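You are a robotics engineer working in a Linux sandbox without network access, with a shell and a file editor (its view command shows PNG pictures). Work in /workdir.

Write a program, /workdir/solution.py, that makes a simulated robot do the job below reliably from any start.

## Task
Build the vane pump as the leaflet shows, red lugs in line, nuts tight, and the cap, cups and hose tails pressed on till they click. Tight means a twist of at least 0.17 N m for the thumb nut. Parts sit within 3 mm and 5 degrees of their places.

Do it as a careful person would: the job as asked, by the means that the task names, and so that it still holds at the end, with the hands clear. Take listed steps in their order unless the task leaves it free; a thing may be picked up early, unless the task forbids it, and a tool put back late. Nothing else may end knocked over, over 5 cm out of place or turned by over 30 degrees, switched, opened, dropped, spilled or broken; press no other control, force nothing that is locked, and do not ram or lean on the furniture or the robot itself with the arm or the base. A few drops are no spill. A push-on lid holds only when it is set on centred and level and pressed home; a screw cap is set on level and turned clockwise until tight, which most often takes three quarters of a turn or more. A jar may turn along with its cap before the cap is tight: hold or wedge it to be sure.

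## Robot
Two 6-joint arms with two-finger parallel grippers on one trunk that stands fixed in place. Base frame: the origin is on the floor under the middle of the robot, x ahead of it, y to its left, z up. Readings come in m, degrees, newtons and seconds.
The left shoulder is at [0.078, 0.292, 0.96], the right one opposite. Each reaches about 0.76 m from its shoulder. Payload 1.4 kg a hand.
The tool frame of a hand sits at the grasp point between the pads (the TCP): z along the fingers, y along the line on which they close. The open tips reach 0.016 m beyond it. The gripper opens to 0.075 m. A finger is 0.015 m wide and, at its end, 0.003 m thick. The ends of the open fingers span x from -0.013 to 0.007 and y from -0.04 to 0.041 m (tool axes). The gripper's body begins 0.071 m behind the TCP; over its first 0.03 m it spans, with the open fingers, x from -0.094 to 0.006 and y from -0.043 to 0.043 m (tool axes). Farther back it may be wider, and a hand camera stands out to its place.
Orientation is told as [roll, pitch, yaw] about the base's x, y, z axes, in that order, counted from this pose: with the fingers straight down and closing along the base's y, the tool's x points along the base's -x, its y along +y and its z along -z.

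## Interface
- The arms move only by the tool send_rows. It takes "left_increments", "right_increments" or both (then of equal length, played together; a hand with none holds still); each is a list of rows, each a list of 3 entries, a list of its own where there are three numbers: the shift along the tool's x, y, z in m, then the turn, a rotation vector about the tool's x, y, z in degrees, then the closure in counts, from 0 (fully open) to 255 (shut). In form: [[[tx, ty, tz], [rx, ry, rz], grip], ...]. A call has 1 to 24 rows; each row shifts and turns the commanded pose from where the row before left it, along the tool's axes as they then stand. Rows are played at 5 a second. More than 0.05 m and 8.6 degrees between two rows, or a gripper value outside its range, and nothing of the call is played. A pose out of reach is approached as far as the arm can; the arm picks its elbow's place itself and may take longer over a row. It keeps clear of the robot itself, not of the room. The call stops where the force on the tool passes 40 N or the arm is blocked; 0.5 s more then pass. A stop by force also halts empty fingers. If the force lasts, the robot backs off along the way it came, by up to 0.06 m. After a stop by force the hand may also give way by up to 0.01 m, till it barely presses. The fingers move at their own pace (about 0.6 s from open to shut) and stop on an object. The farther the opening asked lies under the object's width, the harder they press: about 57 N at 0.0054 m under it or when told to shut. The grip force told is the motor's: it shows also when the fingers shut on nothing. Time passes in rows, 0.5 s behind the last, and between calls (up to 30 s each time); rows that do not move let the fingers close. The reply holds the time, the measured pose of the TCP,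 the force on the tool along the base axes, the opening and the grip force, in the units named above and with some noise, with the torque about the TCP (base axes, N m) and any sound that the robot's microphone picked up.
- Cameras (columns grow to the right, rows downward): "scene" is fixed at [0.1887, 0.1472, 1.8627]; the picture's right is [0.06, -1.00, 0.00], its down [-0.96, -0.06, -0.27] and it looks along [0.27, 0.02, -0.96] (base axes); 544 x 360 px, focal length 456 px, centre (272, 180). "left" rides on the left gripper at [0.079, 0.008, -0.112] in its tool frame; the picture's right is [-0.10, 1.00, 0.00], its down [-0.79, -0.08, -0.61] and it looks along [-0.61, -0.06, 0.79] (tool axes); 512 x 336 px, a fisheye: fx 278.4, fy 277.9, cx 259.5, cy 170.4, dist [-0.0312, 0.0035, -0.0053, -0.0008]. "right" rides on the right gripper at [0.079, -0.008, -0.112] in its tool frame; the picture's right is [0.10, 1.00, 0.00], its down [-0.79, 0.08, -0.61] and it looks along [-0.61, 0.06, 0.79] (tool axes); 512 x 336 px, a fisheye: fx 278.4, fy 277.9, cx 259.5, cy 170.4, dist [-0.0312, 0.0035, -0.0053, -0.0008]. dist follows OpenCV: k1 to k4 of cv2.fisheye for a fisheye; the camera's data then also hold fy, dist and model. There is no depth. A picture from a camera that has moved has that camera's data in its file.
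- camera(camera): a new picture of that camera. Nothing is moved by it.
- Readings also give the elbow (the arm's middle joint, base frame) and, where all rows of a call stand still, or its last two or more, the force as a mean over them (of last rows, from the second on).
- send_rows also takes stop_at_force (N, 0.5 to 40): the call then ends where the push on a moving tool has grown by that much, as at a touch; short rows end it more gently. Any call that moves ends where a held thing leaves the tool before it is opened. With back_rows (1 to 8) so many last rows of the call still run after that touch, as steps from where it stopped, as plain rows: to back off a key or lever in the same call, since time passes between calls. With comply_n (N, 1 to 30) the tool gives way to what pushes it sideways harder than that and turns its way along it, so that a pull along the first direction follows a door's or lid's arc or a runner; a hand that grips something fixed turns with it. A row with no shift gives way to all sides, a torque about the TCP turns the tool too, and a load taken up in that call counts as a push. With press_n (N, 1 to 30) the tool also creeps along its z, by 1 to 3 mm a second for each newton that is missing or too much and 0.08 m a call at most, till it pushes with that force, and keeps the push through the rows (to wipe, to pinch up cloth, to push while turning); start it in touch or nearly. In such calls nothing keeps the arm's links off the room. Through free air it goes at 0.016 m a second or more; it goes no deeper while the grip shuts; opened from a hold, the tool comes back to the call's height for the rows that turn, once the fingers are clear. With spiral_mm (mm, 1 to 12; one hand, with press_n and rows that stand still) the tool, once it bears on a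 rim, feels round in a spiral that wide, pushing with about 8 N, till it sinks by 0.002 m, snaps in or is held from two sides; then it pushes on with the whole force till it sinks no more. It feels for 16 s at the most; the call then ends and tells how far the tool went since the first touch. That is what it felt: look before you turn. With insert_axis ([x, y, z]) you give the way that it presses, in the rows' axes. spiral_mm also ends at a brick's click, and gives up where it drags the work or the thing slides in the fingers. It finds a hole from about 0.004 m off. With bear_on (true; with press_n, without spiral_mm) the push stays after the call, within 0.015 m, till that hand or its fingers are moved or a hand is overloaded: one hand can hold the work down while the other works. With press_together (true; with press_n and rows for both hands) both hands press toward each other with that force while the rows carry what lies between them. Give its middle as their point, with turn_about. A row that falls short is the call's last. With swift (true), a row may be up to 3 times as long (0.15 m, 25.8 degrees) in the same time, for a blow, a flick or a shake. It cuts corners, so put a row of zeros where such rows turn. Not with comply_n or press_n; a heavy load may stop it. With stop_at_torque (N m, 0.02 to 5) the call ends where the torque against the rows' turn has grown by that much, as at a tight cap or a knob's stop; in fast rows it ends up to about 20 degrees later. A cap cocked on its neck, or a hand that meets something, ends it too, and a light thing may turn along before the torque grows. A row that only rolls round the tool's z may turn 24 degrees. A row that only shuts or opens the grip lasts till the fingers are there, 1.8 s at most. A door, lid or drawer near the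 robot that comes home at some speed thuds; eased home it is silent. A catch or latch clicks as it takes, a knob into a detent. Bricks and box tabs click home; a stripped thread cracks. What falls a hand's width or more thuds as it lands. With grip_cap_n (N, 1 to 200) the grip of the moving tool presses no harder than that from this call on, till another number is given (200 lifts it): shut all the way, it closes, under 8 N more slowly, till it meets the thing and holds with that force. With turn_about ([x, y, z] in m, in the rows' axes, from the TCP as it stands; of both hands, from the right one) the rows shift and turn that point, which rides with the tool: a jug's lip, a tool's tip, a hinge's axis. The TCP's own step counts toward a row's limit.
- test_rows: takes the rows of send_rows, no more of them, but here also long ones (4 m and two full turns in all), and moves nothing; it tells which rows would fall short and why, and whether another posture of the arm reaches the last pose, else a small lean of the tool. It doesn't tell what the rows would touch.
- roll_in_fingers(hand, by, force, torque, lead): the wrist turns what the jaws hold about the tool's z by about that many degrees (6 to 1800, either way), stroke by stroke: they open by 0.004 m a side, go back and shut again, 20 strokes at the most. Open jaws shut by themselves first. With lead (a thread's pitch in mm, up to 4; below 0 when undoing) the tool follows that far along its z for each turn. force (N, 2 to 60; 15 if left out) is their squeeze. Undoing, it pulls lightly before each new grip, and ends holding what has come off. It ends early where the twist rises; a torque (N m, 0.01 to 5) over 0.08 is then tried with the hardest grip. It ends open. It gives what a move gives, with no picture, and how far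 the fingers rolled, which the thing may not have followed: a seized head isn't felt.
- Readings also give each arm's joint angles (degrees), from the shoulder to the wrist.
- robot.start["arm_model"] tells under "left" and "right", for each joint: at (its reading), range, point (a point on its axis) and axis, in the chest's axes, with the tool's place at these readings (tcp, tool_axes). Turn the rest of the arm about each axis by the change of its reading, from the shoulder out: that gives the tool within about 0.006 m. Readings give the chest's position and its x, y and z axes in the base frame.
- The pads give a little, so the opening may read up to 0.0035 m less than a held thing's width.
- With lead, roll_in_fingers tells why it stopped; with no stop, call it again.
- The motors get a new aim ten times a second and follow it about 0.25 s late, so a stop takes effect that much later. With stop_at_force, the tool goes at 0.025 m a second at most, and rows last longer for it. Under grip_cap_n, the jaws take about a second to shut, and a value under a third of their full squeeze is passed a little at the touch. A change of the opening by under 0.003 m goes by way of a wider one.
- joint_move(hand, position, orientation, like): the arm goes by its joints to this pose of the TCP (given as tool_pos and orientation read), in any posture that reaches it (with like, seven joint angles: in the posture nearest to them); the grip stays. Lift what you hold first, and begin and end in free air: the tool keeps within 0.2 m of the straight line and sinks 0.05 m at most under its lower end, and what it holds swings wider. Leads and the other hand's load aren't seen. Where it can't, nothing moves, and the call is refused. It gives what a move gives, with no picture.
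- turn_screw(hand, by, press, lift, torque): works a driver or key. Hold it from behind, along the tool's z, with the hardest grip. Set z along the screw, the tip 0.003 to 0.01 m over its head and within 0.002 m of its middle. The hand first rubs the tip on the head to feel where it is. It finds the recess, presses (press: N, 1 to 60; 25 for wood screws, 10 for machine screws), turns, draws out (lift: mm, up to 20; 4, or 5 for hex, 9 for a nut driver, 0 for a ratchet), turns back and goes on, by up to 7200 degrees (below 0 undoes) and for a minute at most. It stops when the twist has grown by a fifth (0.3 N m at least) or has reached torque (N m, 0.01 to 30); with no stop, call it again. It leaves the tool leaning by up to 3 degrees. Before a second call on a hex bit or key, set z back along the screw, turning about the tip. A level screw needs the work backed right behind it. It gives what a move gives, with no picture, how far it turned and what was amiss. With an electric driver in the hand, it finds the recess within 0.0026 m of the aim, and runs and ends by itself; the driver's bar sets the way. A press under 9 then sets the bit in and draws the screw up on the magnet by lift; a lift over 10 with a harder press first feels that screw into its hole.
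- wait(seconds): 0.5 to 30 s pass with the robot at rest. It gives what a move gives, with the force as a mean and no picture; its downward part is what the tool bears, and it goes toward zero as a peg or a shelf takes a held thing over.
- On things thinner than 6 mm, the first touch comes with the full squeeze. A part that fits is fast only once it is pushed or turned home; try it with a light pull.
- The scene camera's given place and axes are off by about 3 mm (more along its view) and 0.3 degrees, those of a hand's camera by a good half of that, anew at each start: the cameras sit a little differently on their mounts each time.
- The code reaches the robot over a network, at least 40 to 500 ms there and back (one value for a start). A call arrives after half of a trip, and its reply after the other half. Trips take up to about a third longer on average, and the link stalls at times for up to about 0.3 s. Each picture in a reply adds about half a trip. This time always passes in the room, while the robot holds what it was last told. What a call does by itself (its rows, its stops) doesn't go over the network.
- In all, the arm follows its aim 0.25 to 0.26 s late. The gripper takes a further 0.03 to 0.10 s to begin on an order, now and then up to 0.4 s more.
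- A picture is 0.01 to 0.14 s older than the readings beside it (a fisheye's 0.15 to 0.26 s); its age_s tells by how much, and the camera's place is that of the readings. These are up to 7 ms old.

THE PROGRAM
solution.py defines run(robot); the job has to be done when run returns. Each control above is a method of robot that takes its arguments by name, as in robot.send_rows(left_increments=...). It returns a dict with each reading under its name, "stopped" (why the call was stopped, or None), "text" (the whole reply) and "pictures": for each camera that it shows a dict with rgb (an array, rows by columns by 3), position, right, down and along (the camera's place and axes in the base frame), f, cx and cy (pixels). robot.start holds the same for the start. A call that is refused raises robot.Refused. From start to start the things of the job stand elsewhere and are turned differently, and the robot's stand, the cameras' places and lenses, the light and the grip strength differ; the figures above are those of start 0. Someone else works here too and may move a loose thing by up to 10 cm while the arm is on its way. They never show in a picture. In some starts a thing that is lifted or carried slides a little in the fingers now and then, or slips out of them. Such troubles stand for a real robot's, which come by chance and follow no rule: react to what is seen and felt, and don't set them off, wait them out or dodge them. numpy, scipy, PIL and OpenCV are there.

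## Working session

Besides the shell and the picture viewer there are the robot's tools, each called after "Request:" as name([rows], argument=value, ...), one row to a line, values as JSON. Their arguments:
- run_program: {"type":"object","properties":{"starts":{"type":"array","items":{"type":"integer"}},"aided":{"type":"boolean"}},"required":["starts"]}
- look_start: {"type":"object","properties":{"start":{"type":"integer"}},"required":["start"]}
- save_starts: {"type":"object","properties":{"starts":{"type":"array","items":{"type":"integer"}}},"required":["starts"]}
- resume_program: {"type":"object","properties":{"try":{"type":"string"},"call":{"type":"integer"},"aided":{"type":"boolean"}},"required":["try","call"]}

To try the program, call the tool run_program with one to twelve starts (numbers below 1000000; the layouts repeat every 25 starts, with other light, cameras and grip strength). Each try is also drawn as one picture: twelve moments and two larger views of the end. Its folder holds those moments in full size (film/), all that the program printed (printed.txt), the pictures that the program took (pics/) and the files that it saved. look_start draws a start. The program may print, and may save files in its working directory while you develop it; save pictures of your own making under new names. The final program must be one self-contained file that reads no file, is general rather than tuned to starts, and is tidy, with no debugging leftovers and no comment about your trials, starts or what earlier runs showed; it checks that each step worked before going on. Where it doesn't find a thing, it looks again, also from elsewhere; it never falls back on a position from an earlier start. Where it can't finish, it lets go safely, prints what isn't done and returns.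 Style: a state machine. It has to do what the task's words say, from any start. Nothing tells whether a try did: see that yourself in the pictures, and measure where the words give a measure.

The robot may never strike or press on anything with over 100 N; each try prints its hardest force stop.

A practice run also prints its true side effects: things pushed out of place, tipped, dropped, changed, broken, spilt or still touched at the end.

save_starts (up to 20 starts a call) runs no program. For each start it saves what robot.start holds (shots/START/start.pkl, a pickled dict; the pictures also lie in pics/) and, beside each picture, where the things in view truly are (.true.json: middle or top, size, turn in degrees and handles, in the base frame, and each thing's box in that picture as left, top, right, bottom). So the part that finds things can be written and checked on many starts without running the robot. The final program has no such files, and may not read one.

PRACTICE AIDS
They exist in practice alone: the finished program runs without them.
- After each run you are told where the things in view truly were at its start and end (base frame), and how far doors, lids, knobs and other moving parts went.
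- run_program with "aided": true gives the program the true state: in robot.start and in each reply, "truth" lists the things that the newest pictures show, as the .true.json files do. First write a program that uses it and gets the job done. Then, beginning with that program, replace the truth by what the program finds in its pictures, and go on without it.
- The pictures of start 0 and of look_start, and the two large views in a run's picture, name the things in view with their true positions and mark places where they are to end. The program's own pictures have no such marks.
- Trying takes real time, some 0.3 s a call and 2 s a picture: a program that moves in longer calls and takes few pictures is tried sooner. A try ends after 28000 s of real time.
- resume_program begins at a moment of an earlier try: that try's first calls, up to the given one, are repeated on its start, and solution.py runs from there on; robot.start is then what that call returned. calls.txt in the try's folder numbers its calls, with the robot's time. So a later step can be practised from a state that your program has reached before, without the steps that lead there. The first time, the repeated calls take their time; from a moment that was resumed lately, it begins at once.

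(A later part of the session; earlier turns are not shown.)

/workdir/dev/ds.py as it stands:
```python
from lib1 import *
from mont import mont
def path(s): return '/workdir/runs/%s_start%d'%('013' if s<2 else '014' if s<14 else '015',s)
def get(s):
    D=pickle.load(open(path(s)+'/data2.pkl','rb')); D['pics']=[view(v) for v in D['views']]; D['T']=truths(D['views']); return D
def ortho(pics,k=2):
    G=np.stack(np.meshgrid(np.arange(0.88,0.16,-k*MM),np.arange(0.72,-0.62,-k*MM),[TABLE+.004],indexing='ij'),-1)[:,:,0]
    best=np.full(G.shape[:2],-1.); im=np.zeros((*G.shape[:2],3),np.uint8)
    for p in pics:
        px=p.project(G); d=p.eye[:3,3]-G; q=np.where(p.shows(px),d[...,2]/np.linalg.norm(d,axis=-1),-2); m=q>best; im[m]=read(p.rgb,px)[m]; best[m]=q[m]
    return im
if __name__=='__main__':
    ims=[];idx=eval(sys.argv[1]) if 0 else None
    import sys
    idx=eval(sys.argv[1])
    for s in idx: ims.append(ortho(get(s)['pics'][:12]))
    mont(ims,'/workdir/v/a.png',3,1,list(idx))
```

View /workdir/v/a.png

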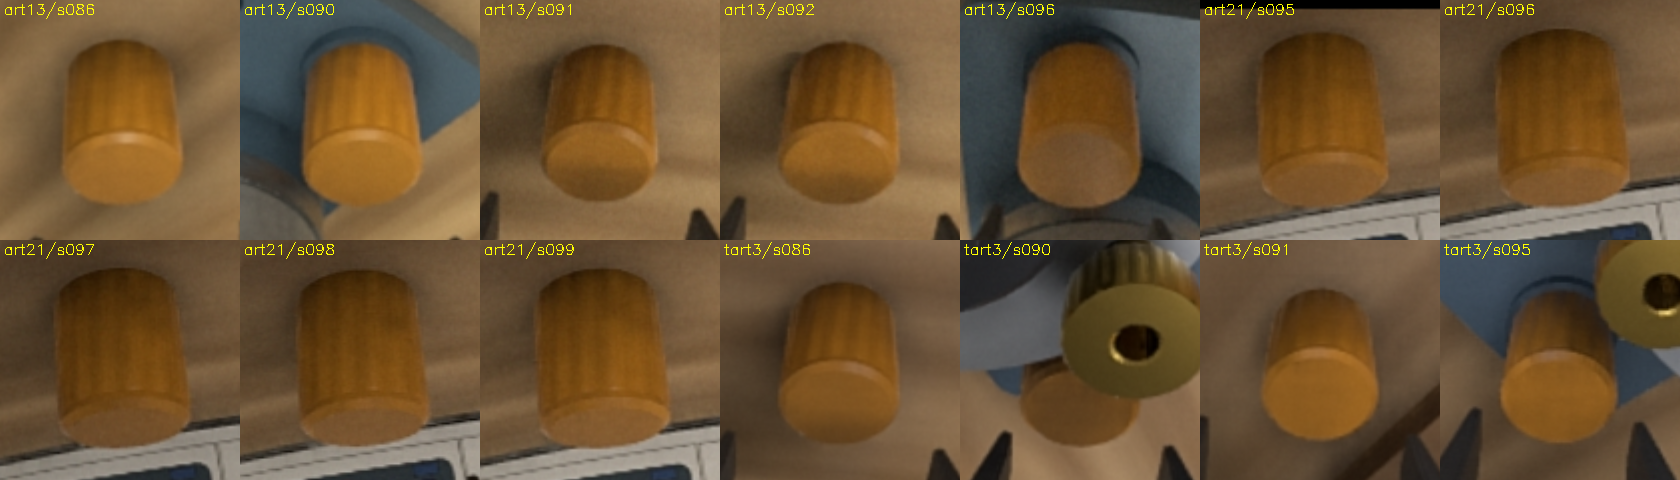

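```bash
cd /workdir && grep -n "!!" runs/041_start*/log.txt | grep -v "left the tool" | cut -c1-700; grep -n "interrupted" runs/041_start*/log.txt | cut -c1-250; grep -B12 -A14 "arm was blocked" runs/041_start13/log.txt | cut -c1-170 | head -50; grep -h "left the tool" runs/041_start3/trace.txt | head -3; for s in 8 21; do grep "^##\|SEARCH\|hover 0.[012]\|closed 0" runs/041_start$s/log.txt | cut -c1-130 | awk '{k=$2} /^##/{if (k==last) print prev "\n" $0; last=k; prev=$0; next} {print}'; done
```

```text
runs/041_start13/log.txt:471:   !! ['time: 1299.1', "left joints allow a turn about the tool's z of: [30.0, -130.0]", 'stops so far: 1', "stopped in row 16 (left hand): the arm was blocked (arm near the robot's body); the commanded pose is now the measured one"]
runs/041_start13/log.txt:472:APPROACH was interrupted: stopped in row 16 (left hand): the arm was blocked (arm near the robot's body); the commanded pose is now the measured one
runs/041_start8/log.txt:390:SCREW was interrupted: the nut is not between the fingers
   stroke 115..-25 [-0.1  1.2 -3.1] [-0.9  1.5 -2.7] [-0.5  2.1 -3.5] lag -0.4 tq 0.10 (0.06) [-3.8 -5.3 -0.2] w 20.8 32 turned 1820
   stroke 115..-25 [ 0.3  1.4 -3.4] [-1.   1.3 -3.3] [-0.7  2.2 -4.2] lag -0.3 tq 0.03 (0.00) [-2.8 -4.2  0.5] w 21.1 30 turned 1960
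   stroke 115..-25 [ 1.   1.2 -3.9] [-0.7  0.9 -3.8] [ 0.2  1.6 -4.4] lag 0.7 tq 0.20 (0.17) [-3.4 -5.8 -0.9] w 20.8 29 turned 2100
   stroke 60..30 [ 1.   6.6 -1.4] [ 2.7  5.1 -2.4] [ 3.9  5.7 -2.2] lag 2.2 tq 0.37 (0.37) [-1.6 -3.8  0.8] w 20.8 44 turned 2240
# CHECK t 1290.7 call 613 cpu 58
   pump 0.68/1000 [ 0.1  0.2  0.2 -1.1  1.2  0.4]
   heights -0.4:0.61 0.2:0.56 5.9:0.13 7.1:0.15 11.1:0.06
     shot 64 check
   check h -0.4 score 0.61 fast True TRUTH [-0.4  1.6  0.8] foot 90 tilt 0 yaw -132.0
# CHOOSE t 1290.7 call 614 cpu 58
## 12 ball bearing left [1.7 0.  1.7 0. ] [ 63.  34. 114.  10.  85. -12.] at [238.7 -48.4 744.2] rest 0
# APPROACH t 1290.7 call 614 cpu 58
   !! ['time: 1299.1', "left joints allow a turn about the tool's z of: [30.0, -130.0]", 'stops so far: 1', "stopped in row 16 (left hand): the arm was blocked (arm near 
APPROACH was interrupted: stopped in row 16 (left hand): the arm was blocked (arm near the robot's body); the commanded pose is now the measured one
# RECOVER t 1299.1 call 616 cpu 58
# SEARCH t 1303.2 call 618 cpu 58
# CHOOSE t 1338.6 call 643 cpu 74
## 12 ball bearing left [1.7 0.  1.7 0. ] [ 63.  35. 114.  10.  85. -12.] at [238.8 -48.3 743.8] rest 0
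# APPROACH t 1338.6 call 643 cpu 74
   hover 0.61 0.81/203 [ 0.  -0.9 -0.3 -0. ] miss [-0.4  0.5  4.9]
     shot 65 hover
# GRASP t 1360.4 call 646 cpu 75
     settle [0.5 0.6 1.7]
     settle [ 1.6 -0.3  2.3]
     settle [ 1.2 -0.5  2.3]
   at 0.67/205 [ 0.  -0.7 -0.1  0.1]
     shot 66 at
     settle [ 1.9 -0.4  2.2]
stopped in row 19 (right hand): the held thing left the tool; the commanded pose is now the measured one
stopped in row 12 (right hand): the held thing left the tool; the commanded pose is now the measured one
stopped in row 13 (right hand): the held thing left the tool; the commanded pose is now the measured one

## 0 dowel pin left [2.  0.7 1.3 0. ] [28. 66. 57. 15. 87. -2.] at [613.4   2.  753.8] rest 0
   hover 0.00 0.03/219 [-0.1  0.   6.9 -0.8] miss [-0.7 -0.3 -0.7]
# SEARCH t 191.1 call 84 cpu 38
## 2 slotted rotor left [2. 1. 1. 0.] [ 24.  15. 144.   8.  61. -65.] at [289.3 146.2 756.5] rest 0
## 2 slotted rotor left [2.2 1.3 1.  0. ] [  9.  10. 151.  15.  59. -82.] at [270.6 214.3 754.9] rest 0
## 9 thumb nut left [0.5 0.  0.5 0. ] [24. 59. 65. 35. 92.  7.] at [545.4  87.1 751. ] rest 0
## 9 thumb nut left [0.5 0.  0.5 0. ] [ 18.  32. 117.  10.  90.   2.] at [425.6 180.5 752. ] rest 0
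# SEARCH t 786.6 call 384 cpu 75
## 9 thumb nut left [0.5 0.  0.5 0. ] [ 18.  32. 117.  10.  90.   2.] at [425.6 180.5 752. ] rest 0
## 9 thumb nut right [0.8 0.  0.8 0. ] [-2. 53. 77. 33. 89.  0.] at [ 549.  -313.8  751.6] rest 0
# SEARCH t 1373.4 call 636 cpu 96
# SEARCH t 1411.6 call 661 cpu 117
# SEARCH t 1470.0 call 686 cpu 135
# SEARCH t 1525.4 call 711 cpu 155
# SEARCH t 1583.2 call 736 cpu 174

## 0 dowel pin right [1.6 0.5 1.1 0. ] [16. 68. 49. 35. 91.  3.] at [ 620.6 -135.9  754.2] rest 0
   hover 0.00 0.02/306 [-0.6  7.2  2.7 -0.2] miss [0.7 2.9 3.4]
# SEARCH t 383.0 call 214 cpu 45
## 8 end plate left [1.1 0.6 0.5 0. ] [-18.  48.  86.  45. 100.  78.] at [469.3 418.2 750.4] rest 0
## 8 end plate left [0.9 0.4 0.5 0. ] [-29.  38. 104.  34.  99.  61.] at [390.8 471.4 750.4] rest 0
## 15 felt filter right [0.7 0.  0.7 0. ] [-17.  21. 134.  18.  90.  -0.] at [ 309.9 -379.8  752.6] rest 0
## 15 felt filter right [0.7 0.  0.6 0. ] [ 50.  34. 113.  16.  92.   6.] at [306.3  -0.1 753. ] rest 0
## 15 felt filter right [0.7 0.  0.6 0. ] [ 50.  34. 113.  16.  92.   6.] at [306.3  -0.1 753. ] rest 0
## 15 felt filter right [0.7 0.  0.6 0. ] [ 50.  35. 112.  17.  92.   7.] at [307.6   3.7 753. ] rest 0
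   hover 0.19 0.63/164 [-0.   0.9 -3.1 -2.3] miss [-4.1 -5.8  4.2]
# SEARCH t 1714.9 call 879 cpu 86
## 16 filter cup left [3.8 2.1 1.6 0. ] [ 43.  74.  42.  23. 109.  21.] at [ 558.2 -113.6  757.9] rest 0
## 16 filter cup left [4.  2.2 1.8 0. ] [ 44.  73.  46.  18. 110.  21.] at [ 557.8 -119.   757.3] rest 0
   hover 0.13 0.61/165 [ 0.  -0.1  0.9 -0.8] miss [-4.2 -1.   0.3]
# SEARCH t 1764.0 call 907 cpu 94
## 16 filter cup left [4.  2.2 1.8 0. ] [ 44.  73.  46.  18. 110.  21.] at [ 557.8 -119.   757.3] rest 0
## 16 filter cup left [4.  2.2 1.8 0. ] [ 44.  73.  46.  18. 110.  21.] at [ 558.1 -118.8  757.3] rest 0
   hover 0.11 0.61/166 [ 0.  -0.6  0.6 -0.7] miss [-3.1 -2.5 -1.7]
# SEARCH t 1817.5 call 935 cpu 106
## 16 filter cup left [4.  2.2 1.8 0. ] [ 44.  73.  46.  18. 110.  21.] at [ 558.1 -118.8  757.3] rest 0
## 16 filter cup left [4.  2.2 1.8 0. ] [ 44.  73.  45.  19. 110.  21.] at [ 558.  -119.7  757.4] rest 0
   hover 0.12 0.61/165 [-0.  -0.   1.2 -0.8] miss [-5.6  1.3 -2.8]
# SEARCH t 1869.7 call 963 cpu 116
## 16 filter cup left [4.  2.2 1.8 0. ] [ 44.  73.  45.  19. 110.  21.] at [ 558.  -119.7  757.4] rest 0
## 16 filter cup left [4.  2.2 1.8 0. ] [ 44.  73.  46.  18. 110.  21.] at [ 557.9 -119.2  757.3] rest 0
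   hover 0.15 0.61/166 [-0.   0.1  0.9 -0.8] miss [-3.  -2.2 -0.4]
# SEARCH t 1923.9 call 991 cpu 129
```

```bash
cd /workdir && f(){ grep -v "heights\|shot" runs/041_start$1/log.txt | cut -c1-175; }; f 8 | awk '/^## 9/{p=1} p' | awk '/stroke/{n++; if (n%4!=1) next} {print}' | grep -v settle | head -48; echo; f 8 | grep -A400 "^## 11" | grep -v "settle\|pump" | tail -42; echo; f 21 | grep -A26 "^## 15" | grep -v "pump"| head -40
```

```text
## 9 thumb nut left [0.5 0.  0.5 0. ] [24. 59. 65. 35. 92.  7.] at [545.4  87.1 751. ] rest 0
# APPROACH t 552.9 call 268 cpu 70
   hover 0.79 0.86/106 [-0.   2.3  0.8 -2.6] miss [-1.6  0.1  0.4]
# GRASP t 557.9 call 270 cpu 70
   at 0.83/114 [-0.   0.2  0.   1.2]
   closed 21.1 31.6 [-0.3 -2.4  0.4]
   held ['0.16/60', '0.29/68', '0.31/68', '0.26/81'] [-0.  -3.8  0.  -0.9  0.  -0.3]
# CARRY t 568.0 call 277 cpu 70
   goal lift 0.0 True [1.1 1.1]
# INSERT t 571.5 call 278 cpu 70
   held ['0.29/69', '0.24/76', '0.17/77', '0.75/93'] [ 0.   0.2 -0.   0.  -0.   0.2]
   pump 0.72/452 [-0.1 -0.1 -0.1 -0.7  0.7 -0.3]
# CARRY t 571.5 call 279 cpu 71
   goal lift 0.0 True [0.9 0.9]
# INSERT t 574.0 call 280 cpu 71
   held ['0.83/92', '0.78/91', '0.33/106', '0.31/106'] [-0.   0.1  0.   0.1 -0.  -0.1]
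   pump 0.73/496 [-0.2 -0.2 -0.1 -0.5  0.5  0.7]
   way ['0.3@0', '0.5@-45', '0.8@45'] [ 36.  59.  36.  69. 100.  34.]
   try (0, 0) [10.   1.1 -8.6] [  3.2   0.6 -12. ] [  5.2   2.  -12.6  -1.5  -0.2   0.1]
   started [  5.8   0.9 -13.   -0.2 -59.6  -0.1]
   pull [-7.9  0.8 16. ] [ 0.   0.  -1.9]
   try (-2, 0) [ 12.6  -0.7 -10.2] [  2.8   1.4 -10.1] [  5.6   0.9 -12.7  -1.6   0.2   0.1]
   started [  5.4   1.4 -12.8  -0.2 -59.8  -0. ]
   pull [-11.6   0.3  19. ] [ 3.2 -1.4 -0.4]
   try (0, 2.5) [ 10.6   3.5 -12.1] [-3.5  4.5 -9.3] [  2.3   6.5 -13.   -0.9  -0.2   0.1]
   started [  2.9   6.7 -12.9  -0.1 -59.8   0.2]
   pull [-8.7  3.  13.8] [-2.6  1.8 -2.2]
   try (0, -2.5) [ 11.4  -0.5 -12.2] [  2.5  -1.  -10.6] [  4.7  -0.3 -12.7  -1.4  -0.1   0.2]
   started [  5.1   0.6 -12.8  -0.2 -59.5   0. ]
   pull [-7.1  0.3 13.7] [ 2.1 -1.8 -1. ]
# CARRY t 622.4 call 302 cpu 71
   goal lift 0.0 True [0.9 0.9]
# INSERT t 625.9 call 303 cpu 71
   held ['0.77/95', '0.69/96', '0.26/109', '0.27/107'] [ 0.1  5.5 -0.1 -0.5 -0.1 -0.1]
   pump 0.73/386 [-0.1 -0.1 -0.2 -1.3  0.  -0.4]
   way ['0.5@0', '0.7@-45', '0.9@-90'] [ 36.  58.  36.  69. 100.  34.]
   try (0, 0) [ 3.4  2.2 -1.7] [ -9.2  10.6 -10.4] [ -9.2  10.6 -10.4   8.3  -0.7   1.7]
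   try (-2, 0) [ 5.4  1.6 -2.6] [-1.5  3.4 -1.4] [-2.7  2.1 -2.1  0.5  0.  -0.2]
   started [ -1.6   1.7  -2.2  -0.4 -59.3  -0.3]
   pull [-10.8  -9.8  11.5] [ 3.2 -2.3  0.2]
   try (0, 2.5) [  6.1   9.6 -11. ] [-10.9  10.8  -9.5] [-10.9  10.8  -9.5   8.6  -0.7   1.4]
   try (0, -2.5) [ 3.  -1.5 -2. ] [-4.8  0.6 -1.1] [-3.1 -0.6 -2.1  0.6 -0.1 -0. ]
   started [ -1.7   0.5  -2.2  -0.5 -59.3   0.5]
   pull [-10.1  -8.9  17.1] [ 1.2 -1.  -1.8]
# CARRY t 658.9 call 319 cpu 72
   goal lift 0.0 True [0.4 0.4]
# INSERT t 662.4 call 320 cpu 72
   held ['0.83/95', '0.80/95', '0.25/112', '0.23/112'] [ 0.   1.4 -0.  -0.3  0.  -0. ]


## 15 felt filter right [0.7 0.  0.7 0. ] [-17.  21. 134.  18.  90.  -0.] at [ 309.9 -379.8  752.6] rest 0
# APPROACH t 1467.4 call 738 cpu 78
   hover 0.70 0.79/117 [ 0.   3.3  0.8 -0.7] miss [-6.8 -2.3 -3.2]
# GRASP t 1474.3 call 741 cpu 78
     settle [-4.3 -2.6 -2.8]
     settle [-2.2 -2.5 -1.7]
     settle [-1.1 -1.9 -1.2]
     settle [-1.3 -3.2 -1. ]
     settle [ 0.3 -3.   2.2]
   at 0.76/118 [-0.   0.7 -0.3  0.1]
     settle [-0.5 -3.4  0.4]
     settle [-0.9 -2.7 -1.2]
   closed 20.9 29.8 [-1.5 -5.1 -1. ]
   held ['0.83/61', '0.81/61', '0.23/60', '0.13/76'] [-0.1 -0.8  0.  -0.4  0.2 -0.3]
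# CARRY t 1489.4 call 753 cpu 79
   goal lift 0.0 True [0.7 0.7]
# INSERT t 1494.2 call 754 cpu 79
   held ['0.87/62', '0.80/62', '0.27/71', '0.25/71'] [-0.   0.2  0.   0.1  0.  -0.1]
   way ['0.0@0', '0.4@45', '0.9@90'] [32. 54. 57. 62. 91.  4.]
   try (0, 0) [10.8  0.4 -1.6] [ 9.2 -0.1 -1.5] [ 9.2 -0.1 -1.5  6.5 -0.2 -0.1]
   try (-2, 0) [10.7 -0.9 -1.8] [ 9.2 -0.6 -1.2] [ 9.2 -0.6 -1.2  6.8 -0.1 -0. ]
   try (0, 2.5) [ 6.9  1.3 -1.4] [ 5.7  1.  -0.9] [ 5.7  1.  -0.9  7.1 -0.1 -0.1]
   try (0, -2.5) [ 8.9 -4.6 -1.5] [ 6.5 -3.  -1. ] [ 6.5 -3.  -1.   6.8 -0.3  0. ]
# CARRY t 1513.1 call 764 cpu 79
   goal lift 0.0 True [0.7 0.7]
# INSERT t 1515.0 call 765 cpu 79
--
## 15 felt filter right [0.7 0.  0.6 0. ] [ 50.  34. 113.  16.  92.   6.] at [306.3  -0.1 753. ] rest 0
# APPROACH t 1570.2 call 793 cpu 81
   hover 0.71 0.81/118 [ 0.  -1.2 -0.8 -1.2] miss [-2.3 -0.3 -0.6]
# GRASP t 1573.4 call 796 cpu 81
     settle [-2.9  0.5 -0.9]
     settle [-2.6  0.3 -1.7]
     settle [-1.9  0.9 -0.8]
     settle [-1.3  1.7 -0.4]
   at 0.80/120 [ 0.   0.5  0.7 -0. ]
   closed 20.9 30.7 [-3.4  2.9 -0.5]
   held ['0.85/66', '0.18/69', '0.20/74', '0.13/82'] [-0.3 -1.7  0.1 -0.7  0.1 -0.3]
# CARRY t 1584.7 call 805 cpu 82
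   goal lift 0.0 True [0.6 0.6]
```

```bash
cd /workdir && f(){ grep -v "heights\|shot" runs/041_start$1/log.txt | cut -c1-175; }; f 8 | grep -v "settle\|pump" | awk '/t 658.9/{p=1} p' | awk '/stroke/{n++; if (n%5!=1) next} {print}' | grep -v "^# [GCA]\|goal\|way" | head -90; for s in 3 8 13 21; do grep "held \[" runs/041_start$s/log.txt | python3 -c "
import sys,re
n=0;o=[]
for l in sys.stdin:
    v=[float(x) for x in re.findall(r'(\d\.\d\d)/',l)]; n+=1
    if max(v[1:])>v[0]+.1 or max(v)<.45: o.append((n,v))
print(n,o)"; done
```

```text
# INSERT t 662.4 call 320 cpu 72
   held ['0.83/95', '0.80/95', '0.25/112', '0.23/112'] [ 0.   1.4 -0.  -0.3  0.  -0. ]
   try (0, 0) [11.   2.2 -9.9] [  3.7   2.3 -11.2] [  5.4   2.8 -12.   -1.5  -0.1   0.4]
   started [  6.1   2.9 -12.6  -0.1 -59.3  -0.2]
   pull [-11.3   4.7  11.5] [ 2.3 -0.4 -2.4]
   try (-2, 0) [ 11.1   3.2 -10.9] [ 1.9  3.8 -9.9] [  4.7   4.  -12.2  -1.3   0.1   0.5]
   started [  4.3   5.2 -12.2  -0.2 -59.5  -0.1]
   pull [-13.1   2.5  18.3] [-2.1  1.4 -1.3]
   try (0, 2.5) [  9.7   4.8 -11.3] [-5.8  5.9 -7.5] [  2.2   7.5 -12.3  -0.9  -0.1   0.3]
   try (0, -2.5) [ 3.5  0.5 -2.8] [-7.5  0.5 -1.1] [-6.3  0.7 -2.4  1.2 -0.   0.2]
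   started [ -3.1   4.   -2.9  -0.5 -59.8   0.3]
   pull [-13.3   1.5  18.1] [ 0.8 -0.3 -0.8]
# SET_DOWN t 709.3 call 341 cpu 73
   held ['0.80/95', '0.80/96', '0.21/114', '0.19/112'] [ 0.1  0.4 -0.  -0.1  0.   0.2]
   down [-4.2 -2.  -2. ]
## 9 thumb nut left [0.5 0.  0.5 0. ] [ 18.  32. 117.  10.  90.   2.] at [425.6 180.5 752. ] rest 0
   hover 0.79 0.87/106 [-0.   0.2  0.3 -3.1] miss [-2.3 -2.4 -1.6]
   at 0.85/114 [ 0.   0.1 -0.2  1.7]
   closed 20.7 30.9 [ 0.1 -3.6 -1.5]
   held ['0.83/62', '0.82/62', '0.13/66', '0.16/71'] [ 0.6 -0.1 -0.2 -0.  -0.4 -0.3]
# INSERT t 736.6 call 358 cpu 74
   held ['0.80/62', '0.71/62', '0.14/68', '0.12/75'] [ 0.2 -0.2 -0.1  0.2 -0.  -0.3]
   try (0, 0) [ 2.9  0.7 -2.3] [-7.6  1.4 -0.7] [-7.5  1.9 -1.9  1.5  0.2  0.1]
   try (-2, 0) [ 11.9   1.1 -10.8] [  4.3   2.  -10.6] [  4.7   2.3 -11.4  -1.4   0.1   0.3]
   started [  5.5   3.9 -12.2  -0.4 -59.8   0.1]
   pull [-7.4  2.3 13.6] [-4.2  1.6 -2.3]
   try (0, 2.5) [  9.9   3.4 -10.5] [-5.6  5.  -7.7] [  2.9   6.  -11.6  -1.2   0.1   0.2]
   started [  4.2   5.7 -12.2  -0.9 -59.2  -0.2]
   pull [-1.2 -0.3  2.9] [ 2.3 -1.4 -3.4]
# SCREW t 766.1 call 372 cpu 74
   spanner 1.3 lean 30 35..-105
   !! ['time: 776.5', "left joints allow a turn about the tool's z of: [180.0, -60.0]", 'stopped in row 4 (left hand): the held thing left the tool; the commanded pose is now 
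   stroke 35..-105 [ 0.4 -2.6  1.5] [ 0.6 -2.7  2. ] [-9.5 -8.5 -5.5] lag 127.2 tq -0.05 (-0.03) [-1.7  1.7 -0.9] w 0.0 9 turned 0
SCREW was interrupted: the nut is not between the fingers
# RECOVER t 782.3 call 382 cpu 75
# SEARCH t 786.6 call 384 cpu 75
## 9 thumb nut right [0.8 0.  0.8 0. ] [-2. 53. 77. 33. 89.  0.] at [ 549.  -313.8  751.6] rest 0
   hover 0.77 0.85/106 [-0.   2.2  3.8 -2.7] miss [-0.7 -0.5  1.7]
   at 0.84/113 [ 0.   0.1 -0.3  0.9]
   closed 20.7 32.0 [-0.1 -0.9  0.7]
   held ['0.79/61', '0.77/62', '0.16/68', '0.16/73'] [ 0.   0.3 -0.  -0.3  0.2 -0.2]
# INSERT t 859.5 call 419 cpu 92
   held ['0.80/62', '0.76/61', '0.13/69', '0.14/75'] [ 0.   0.4 -0.  -0.   0.1 -0.1]
   try (0, 0) [ 4.3  0.5 -1.6] [-3.6 -0.1 -3.8] [-1.9 -0.3 -5.2  0.5  0.1 -0.2]
   started [ -2.   -0.7  -5.6   0.2 -59.8   0.1]
   pull [-1.6  0.3  1.6] [-5.3 -3.5 -6.5]
# SCREW t 870.5 call 425 cpu 92
   spanner 1.4 lean 25 95..-25
   stroke 95..-25 [ 0.3 -0.1  1.4] [1.  0.2 1.6] [ 1.4 -0.1  1.2] lag 0.2 tq 0.03 (0.02) [-3.3 -3.   0.5] w 20.7 30 turned 480
   stroke 95..-25 [1.3 0.3 2.5] [1.2 0.5 2. ] [ 2.  -0.2  1.6] lag 0.1 tq 0.03 (0.02) [-2.7 -3.4  0.4] w 20.7 31 turned 1080
   stroke 95..-25 [1.6 1.2 2.2] [1.1 1.3 1.6] [ 2.7 -0.6  1. ] lag 0.1 tq 0.01 (0.01) [-2.6 -2.7  1.2] w 20.7 30 turned 1680
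   check h -0.2 score 0.66 fast True TRUTH [0.1 1.4 0.8] foot 90 tilt 0 yaw 132.0
## 10 thumb nut right [0.9 0.6 0.3 0. ] [ 11.  33. 115.  15.  93.  12.] at [ 429.1 -229.2  751.2] rest 0
   hover 0.72 0.79/106 [-0.   4.1  2.3 -2.5] miss [ 3.4  1.3 -0.3]
   at 0.84/103 [ 0.   0.3 -0.2  1.2]
   closed 21.1 30.6 [1.2 1.6 0.3]
   held ['0.80/66', '0.79/64', '0.15/72', '0.08/80'] [ 0.2 -0.2 -0.   0.3  0.3 -0.2]
# INSERT t 1120.7 call 535 cpu 94
   held ['0.78/64', '0.74/66', '0.15/71', '0.14/78'] [ 0.   0.6  0.   0.   0.1 -0.1]
   try (0, 0) [ 3.   0.2 -1. ] [-3.6 -1.3 -3.7] [-1.5 -0.5 -4.6  0.3  0.   0.2]
   started [ -2.5   1.   -4.4   0.1 -59.7   0.4]
   pull [-0.7  1.6  1.4] [-0.7 -0.7 -7.4]
# SCREW t 1131.8 call 541 cpu 94
   spanner 1.2 lean 20 110..-30
   stroke 110..-30 [0.3 0.7 2.3] [0.9 1.3 1.8] [ 3.2 -1.2  1.5] lag 0.1 tq 0.07 (0.07) [-1.8 -4.2  0.3] w 20.7 30 turned 0
   stroke 110..-30 [1.6 2.7 1.9] [0.3 2.3 1.6] [ 3.7 -1.3  1.4] lag 0.1 tq 0.03 (0.03) [-2.7 -3.9 -0.3] w 20.7 30 turned 700
   stroke 110..-30 [0.8 2.8 4.3] [0.1 3.  4.2] [ 4.4 -1.6  3.3] lag -0.2 tq -0.01 (0.00) [-3.5 -4.8 -0.1] w 20.7 30 turned 1400
   !! ['time: 1348.1', "right joints allow a turn about the tool's z of: [120.0, -120.0]", 'stopped in row 10 (right hand): the held thing left the tool; the commanded pose is
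   stroke 110..-30 [0.7 4.5 5.2] [-0.1  4.4  5.5] [14.5 10.6  8. ] lag 76.0 tq -0.02 (-0.03) [-0.4  0.4 -0.4] w 0.0 41 turned 2100
   check h -0.5 score 0.69 fast True TRUTH [0.4 1.6 0.8] foot 90 tilt 0 yaw -76.0
# SEARCH t 1373.4 call 636 cpu 96
# SEARCH t 1411.6 call 661 cpu 117
# SEARCH t 1470.0 call 686 cpu 135
# SEARCH t 1525.4 call 711 cpu 155
# SEARCH t 1583.2 call 736 cpu 174
# FINISH t 1583.2 call 736 cpu 174
Not done: thumb nut, ball bearing, bearing cap, felt filter, felt filter, filter cup, filter cup, blue hose tail, red hose tail
real 1818
45 [(4, [0.29, 0.18, 0.13, 0.18])]
30 [(4, [0.38, 0.12, 0.15, 0.1]), (19, [0.16, 0.29, 0.31, 0.26]), (20, [0.29, 0.24, 0.17, 0.75])]
51 [(25, [0.16, 0.12, 0.16, 0.12]), (26, [0.18, 0.17, 0.17, 0.14]), (27, [0.24, 0.17, 0.17, 0.12]), (45, [0.27, 0.36, 0.24, 0.18]), (50, [0.3, 0.31, 0.25, 0.23]), (51, [0.33, 0.31, 0.2, 0.23])]
44 []
```

```bash
cd /workdir && grep -n -A22 "^615 \|^616 " runs/041_start13/trace.txt | cut -c1-200 | grep -v chest | head -44; sed -n 1,80p dev/d3.py
```

```text
11773:615 send_rows {'right_increments': 14}
11774-time: 1295.3
11775-left_tool_pos: [0.2509, 0.3713, 0.9945]
11776-left_orientation: [0.1, -10.7, 8.3]
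11777-left_wrist_force: [-0.2, 0.1, 0.6]
11778-left_wrist_torque: [-0.03, 0.02, -0.01]
11779-left_gripper_width: 0.0
11780-left_grasp_force: 13.5
11781-left_joint angles: [-19.7, -15.2, 0.0, 113.5, 71.2, 88.0, -11.2]
11782-left_elbow: [0.014, 0.2829, 1.2151]
11783-right_tool_pos: [0.267, -0.363, 1.0005]
11784-right_orientation: [-0.5, -9.9, -13.5]
11785-right_wrist_force: [0.7, 1.2, -0.4]
11786-right_wrist_torque: [-0.03, -0.02, -0.05]
11787-right_gripper_width: 0.0
11788-right_grasp_force: 42.6
11789-right_joint angles: [-16.4, -11.5, 0.0, 109.3, 72.2, 90.0, -2.8]
11790-right_elbow: [0.0291, -0.2911, 1.2192]
11791-right joints allow a turn about the tool's z of: [130.0, -120.0]
11794:616 send_rows {'left_increments': 18}
11795-time: 1299.1
11796-left_tool_pos: [0.2296, -0.0531, 0.8096]
11797-left_orientation: [-0.2, -22.4, -74.6]
11798-left_wrist_force: [0.5, -2.1, 0.4]
11799-left_wrist_torque: [-0.01, 0.0, -0.02]
11800-left_gripper_width: 0.0477
11801-left_grasp_force: 0.0
11802-left_joint angles: [63.6, 26.4, 0.0, 113.3, 18.3, 85.7, -10.2]
11803-left_elbow: [0.121, 0.177, 1.197]
11804-right_tool_pos: [0.2668, -0.3633, 1.0005]
11805-right_orientation: [-0.6, -9.9, -13.5]
11806-right_wrist_force: [0.4, -0.8, 0.8]
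11807-right_wrist_torque: [0.02, -0.01, -0.02]
11808-right_gripper_width: 0.0
11809-right_grasp_force: 42.3
11810-right_joint angles: [-16.4, -11.5, 0.0, 109.4, 72.2, 90.1, -2.9]
11811-right_elbow: [0.0291, -0.2911, 1.2192]
11812-left joints allow a turn about the tool's z of: [30.0, -130.0]
11815-stops so far: 1
11816-stopped in row 16 (left hand): the arm was blocked (arm near the robot's body); the commanded pose is now the measured one
from ds import *
import sys
CNT={RING:1,PLATE:1,ROTOR:1,CAP:1,CUP:2,BEARING:1,FILTER:2,NUT:3,BLUE_TAIL:1,RED_TAIL:1,VANE:4,DOWEL:2}
for s in eval(sys.argv[1]):
    D=get(s); t0=time.time(); O=Overview(D['pics'],[(BASE,D['pump'])]); H,R=pickle.load(open('../v/stands%d.pkl'%s,'rb')); st=[(HOLDER,H),(RACK,R)]; t1=time.time()
    B=[(BASE,D['pump'])]+[(a.shape,T) for a,T in st]
    pump=covered(B[:1],0); top=~widened(~widened(O.bare|covered(B,5),60),57)
    L=O.things([k for k,n in CNT.items() for _ in range(n)],st,B,top&~pump)
    def tag(th):
        kind=th.kind; TT=[t for t in D['T'] if t['name']==kind.name]; s='%s%.2f%s'%(kind.name.split()[-1 if 'tail' not in kind.name else 0][:3],th.score,'' if not th.rest else 'R%d'%th.rest)
        t=min(TT,key=lambda t:math.dist(t['centre'],th.middle),default=None); d=math.dist(t['centre'],th.middle)*1e3 if t else 99
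        if d>11: return s+('?' if len(TT)<CNT[kind] else 'X')+'(%d,%d)'%tuple(th.middle[:2]*1e3)
        y=wrap(heading(th.pose[:,0])-t['yaw']-90*(kind in(RING,PLATE)),kind.period) if kind.period else 0
        return s+(' YAW%d'%y if abs(y)>4 else '')+('' if (t['tilt']>20)==(th.rest>0) else 'TILT')
    print(s,len(L),'%.0f+%.0fs'%(t1-t0,time.time()-t1),' '.join(tag(t) for t in L if t.score<0.5 or t.rest or 'X' in tag(t) or 'Y' in tag(t) or 'T' in tag(t) or '?' in tag(t) and t.kind not in (CUP,CAP)),'|| spare',' '.join(tag(t) for t in O.spare if t.score>.35))
    pickle.dump(([(t.kind.name,t.pose) for t in L],O.bare,top),open('../v/things%d.pkl'%s,'wb'))
```

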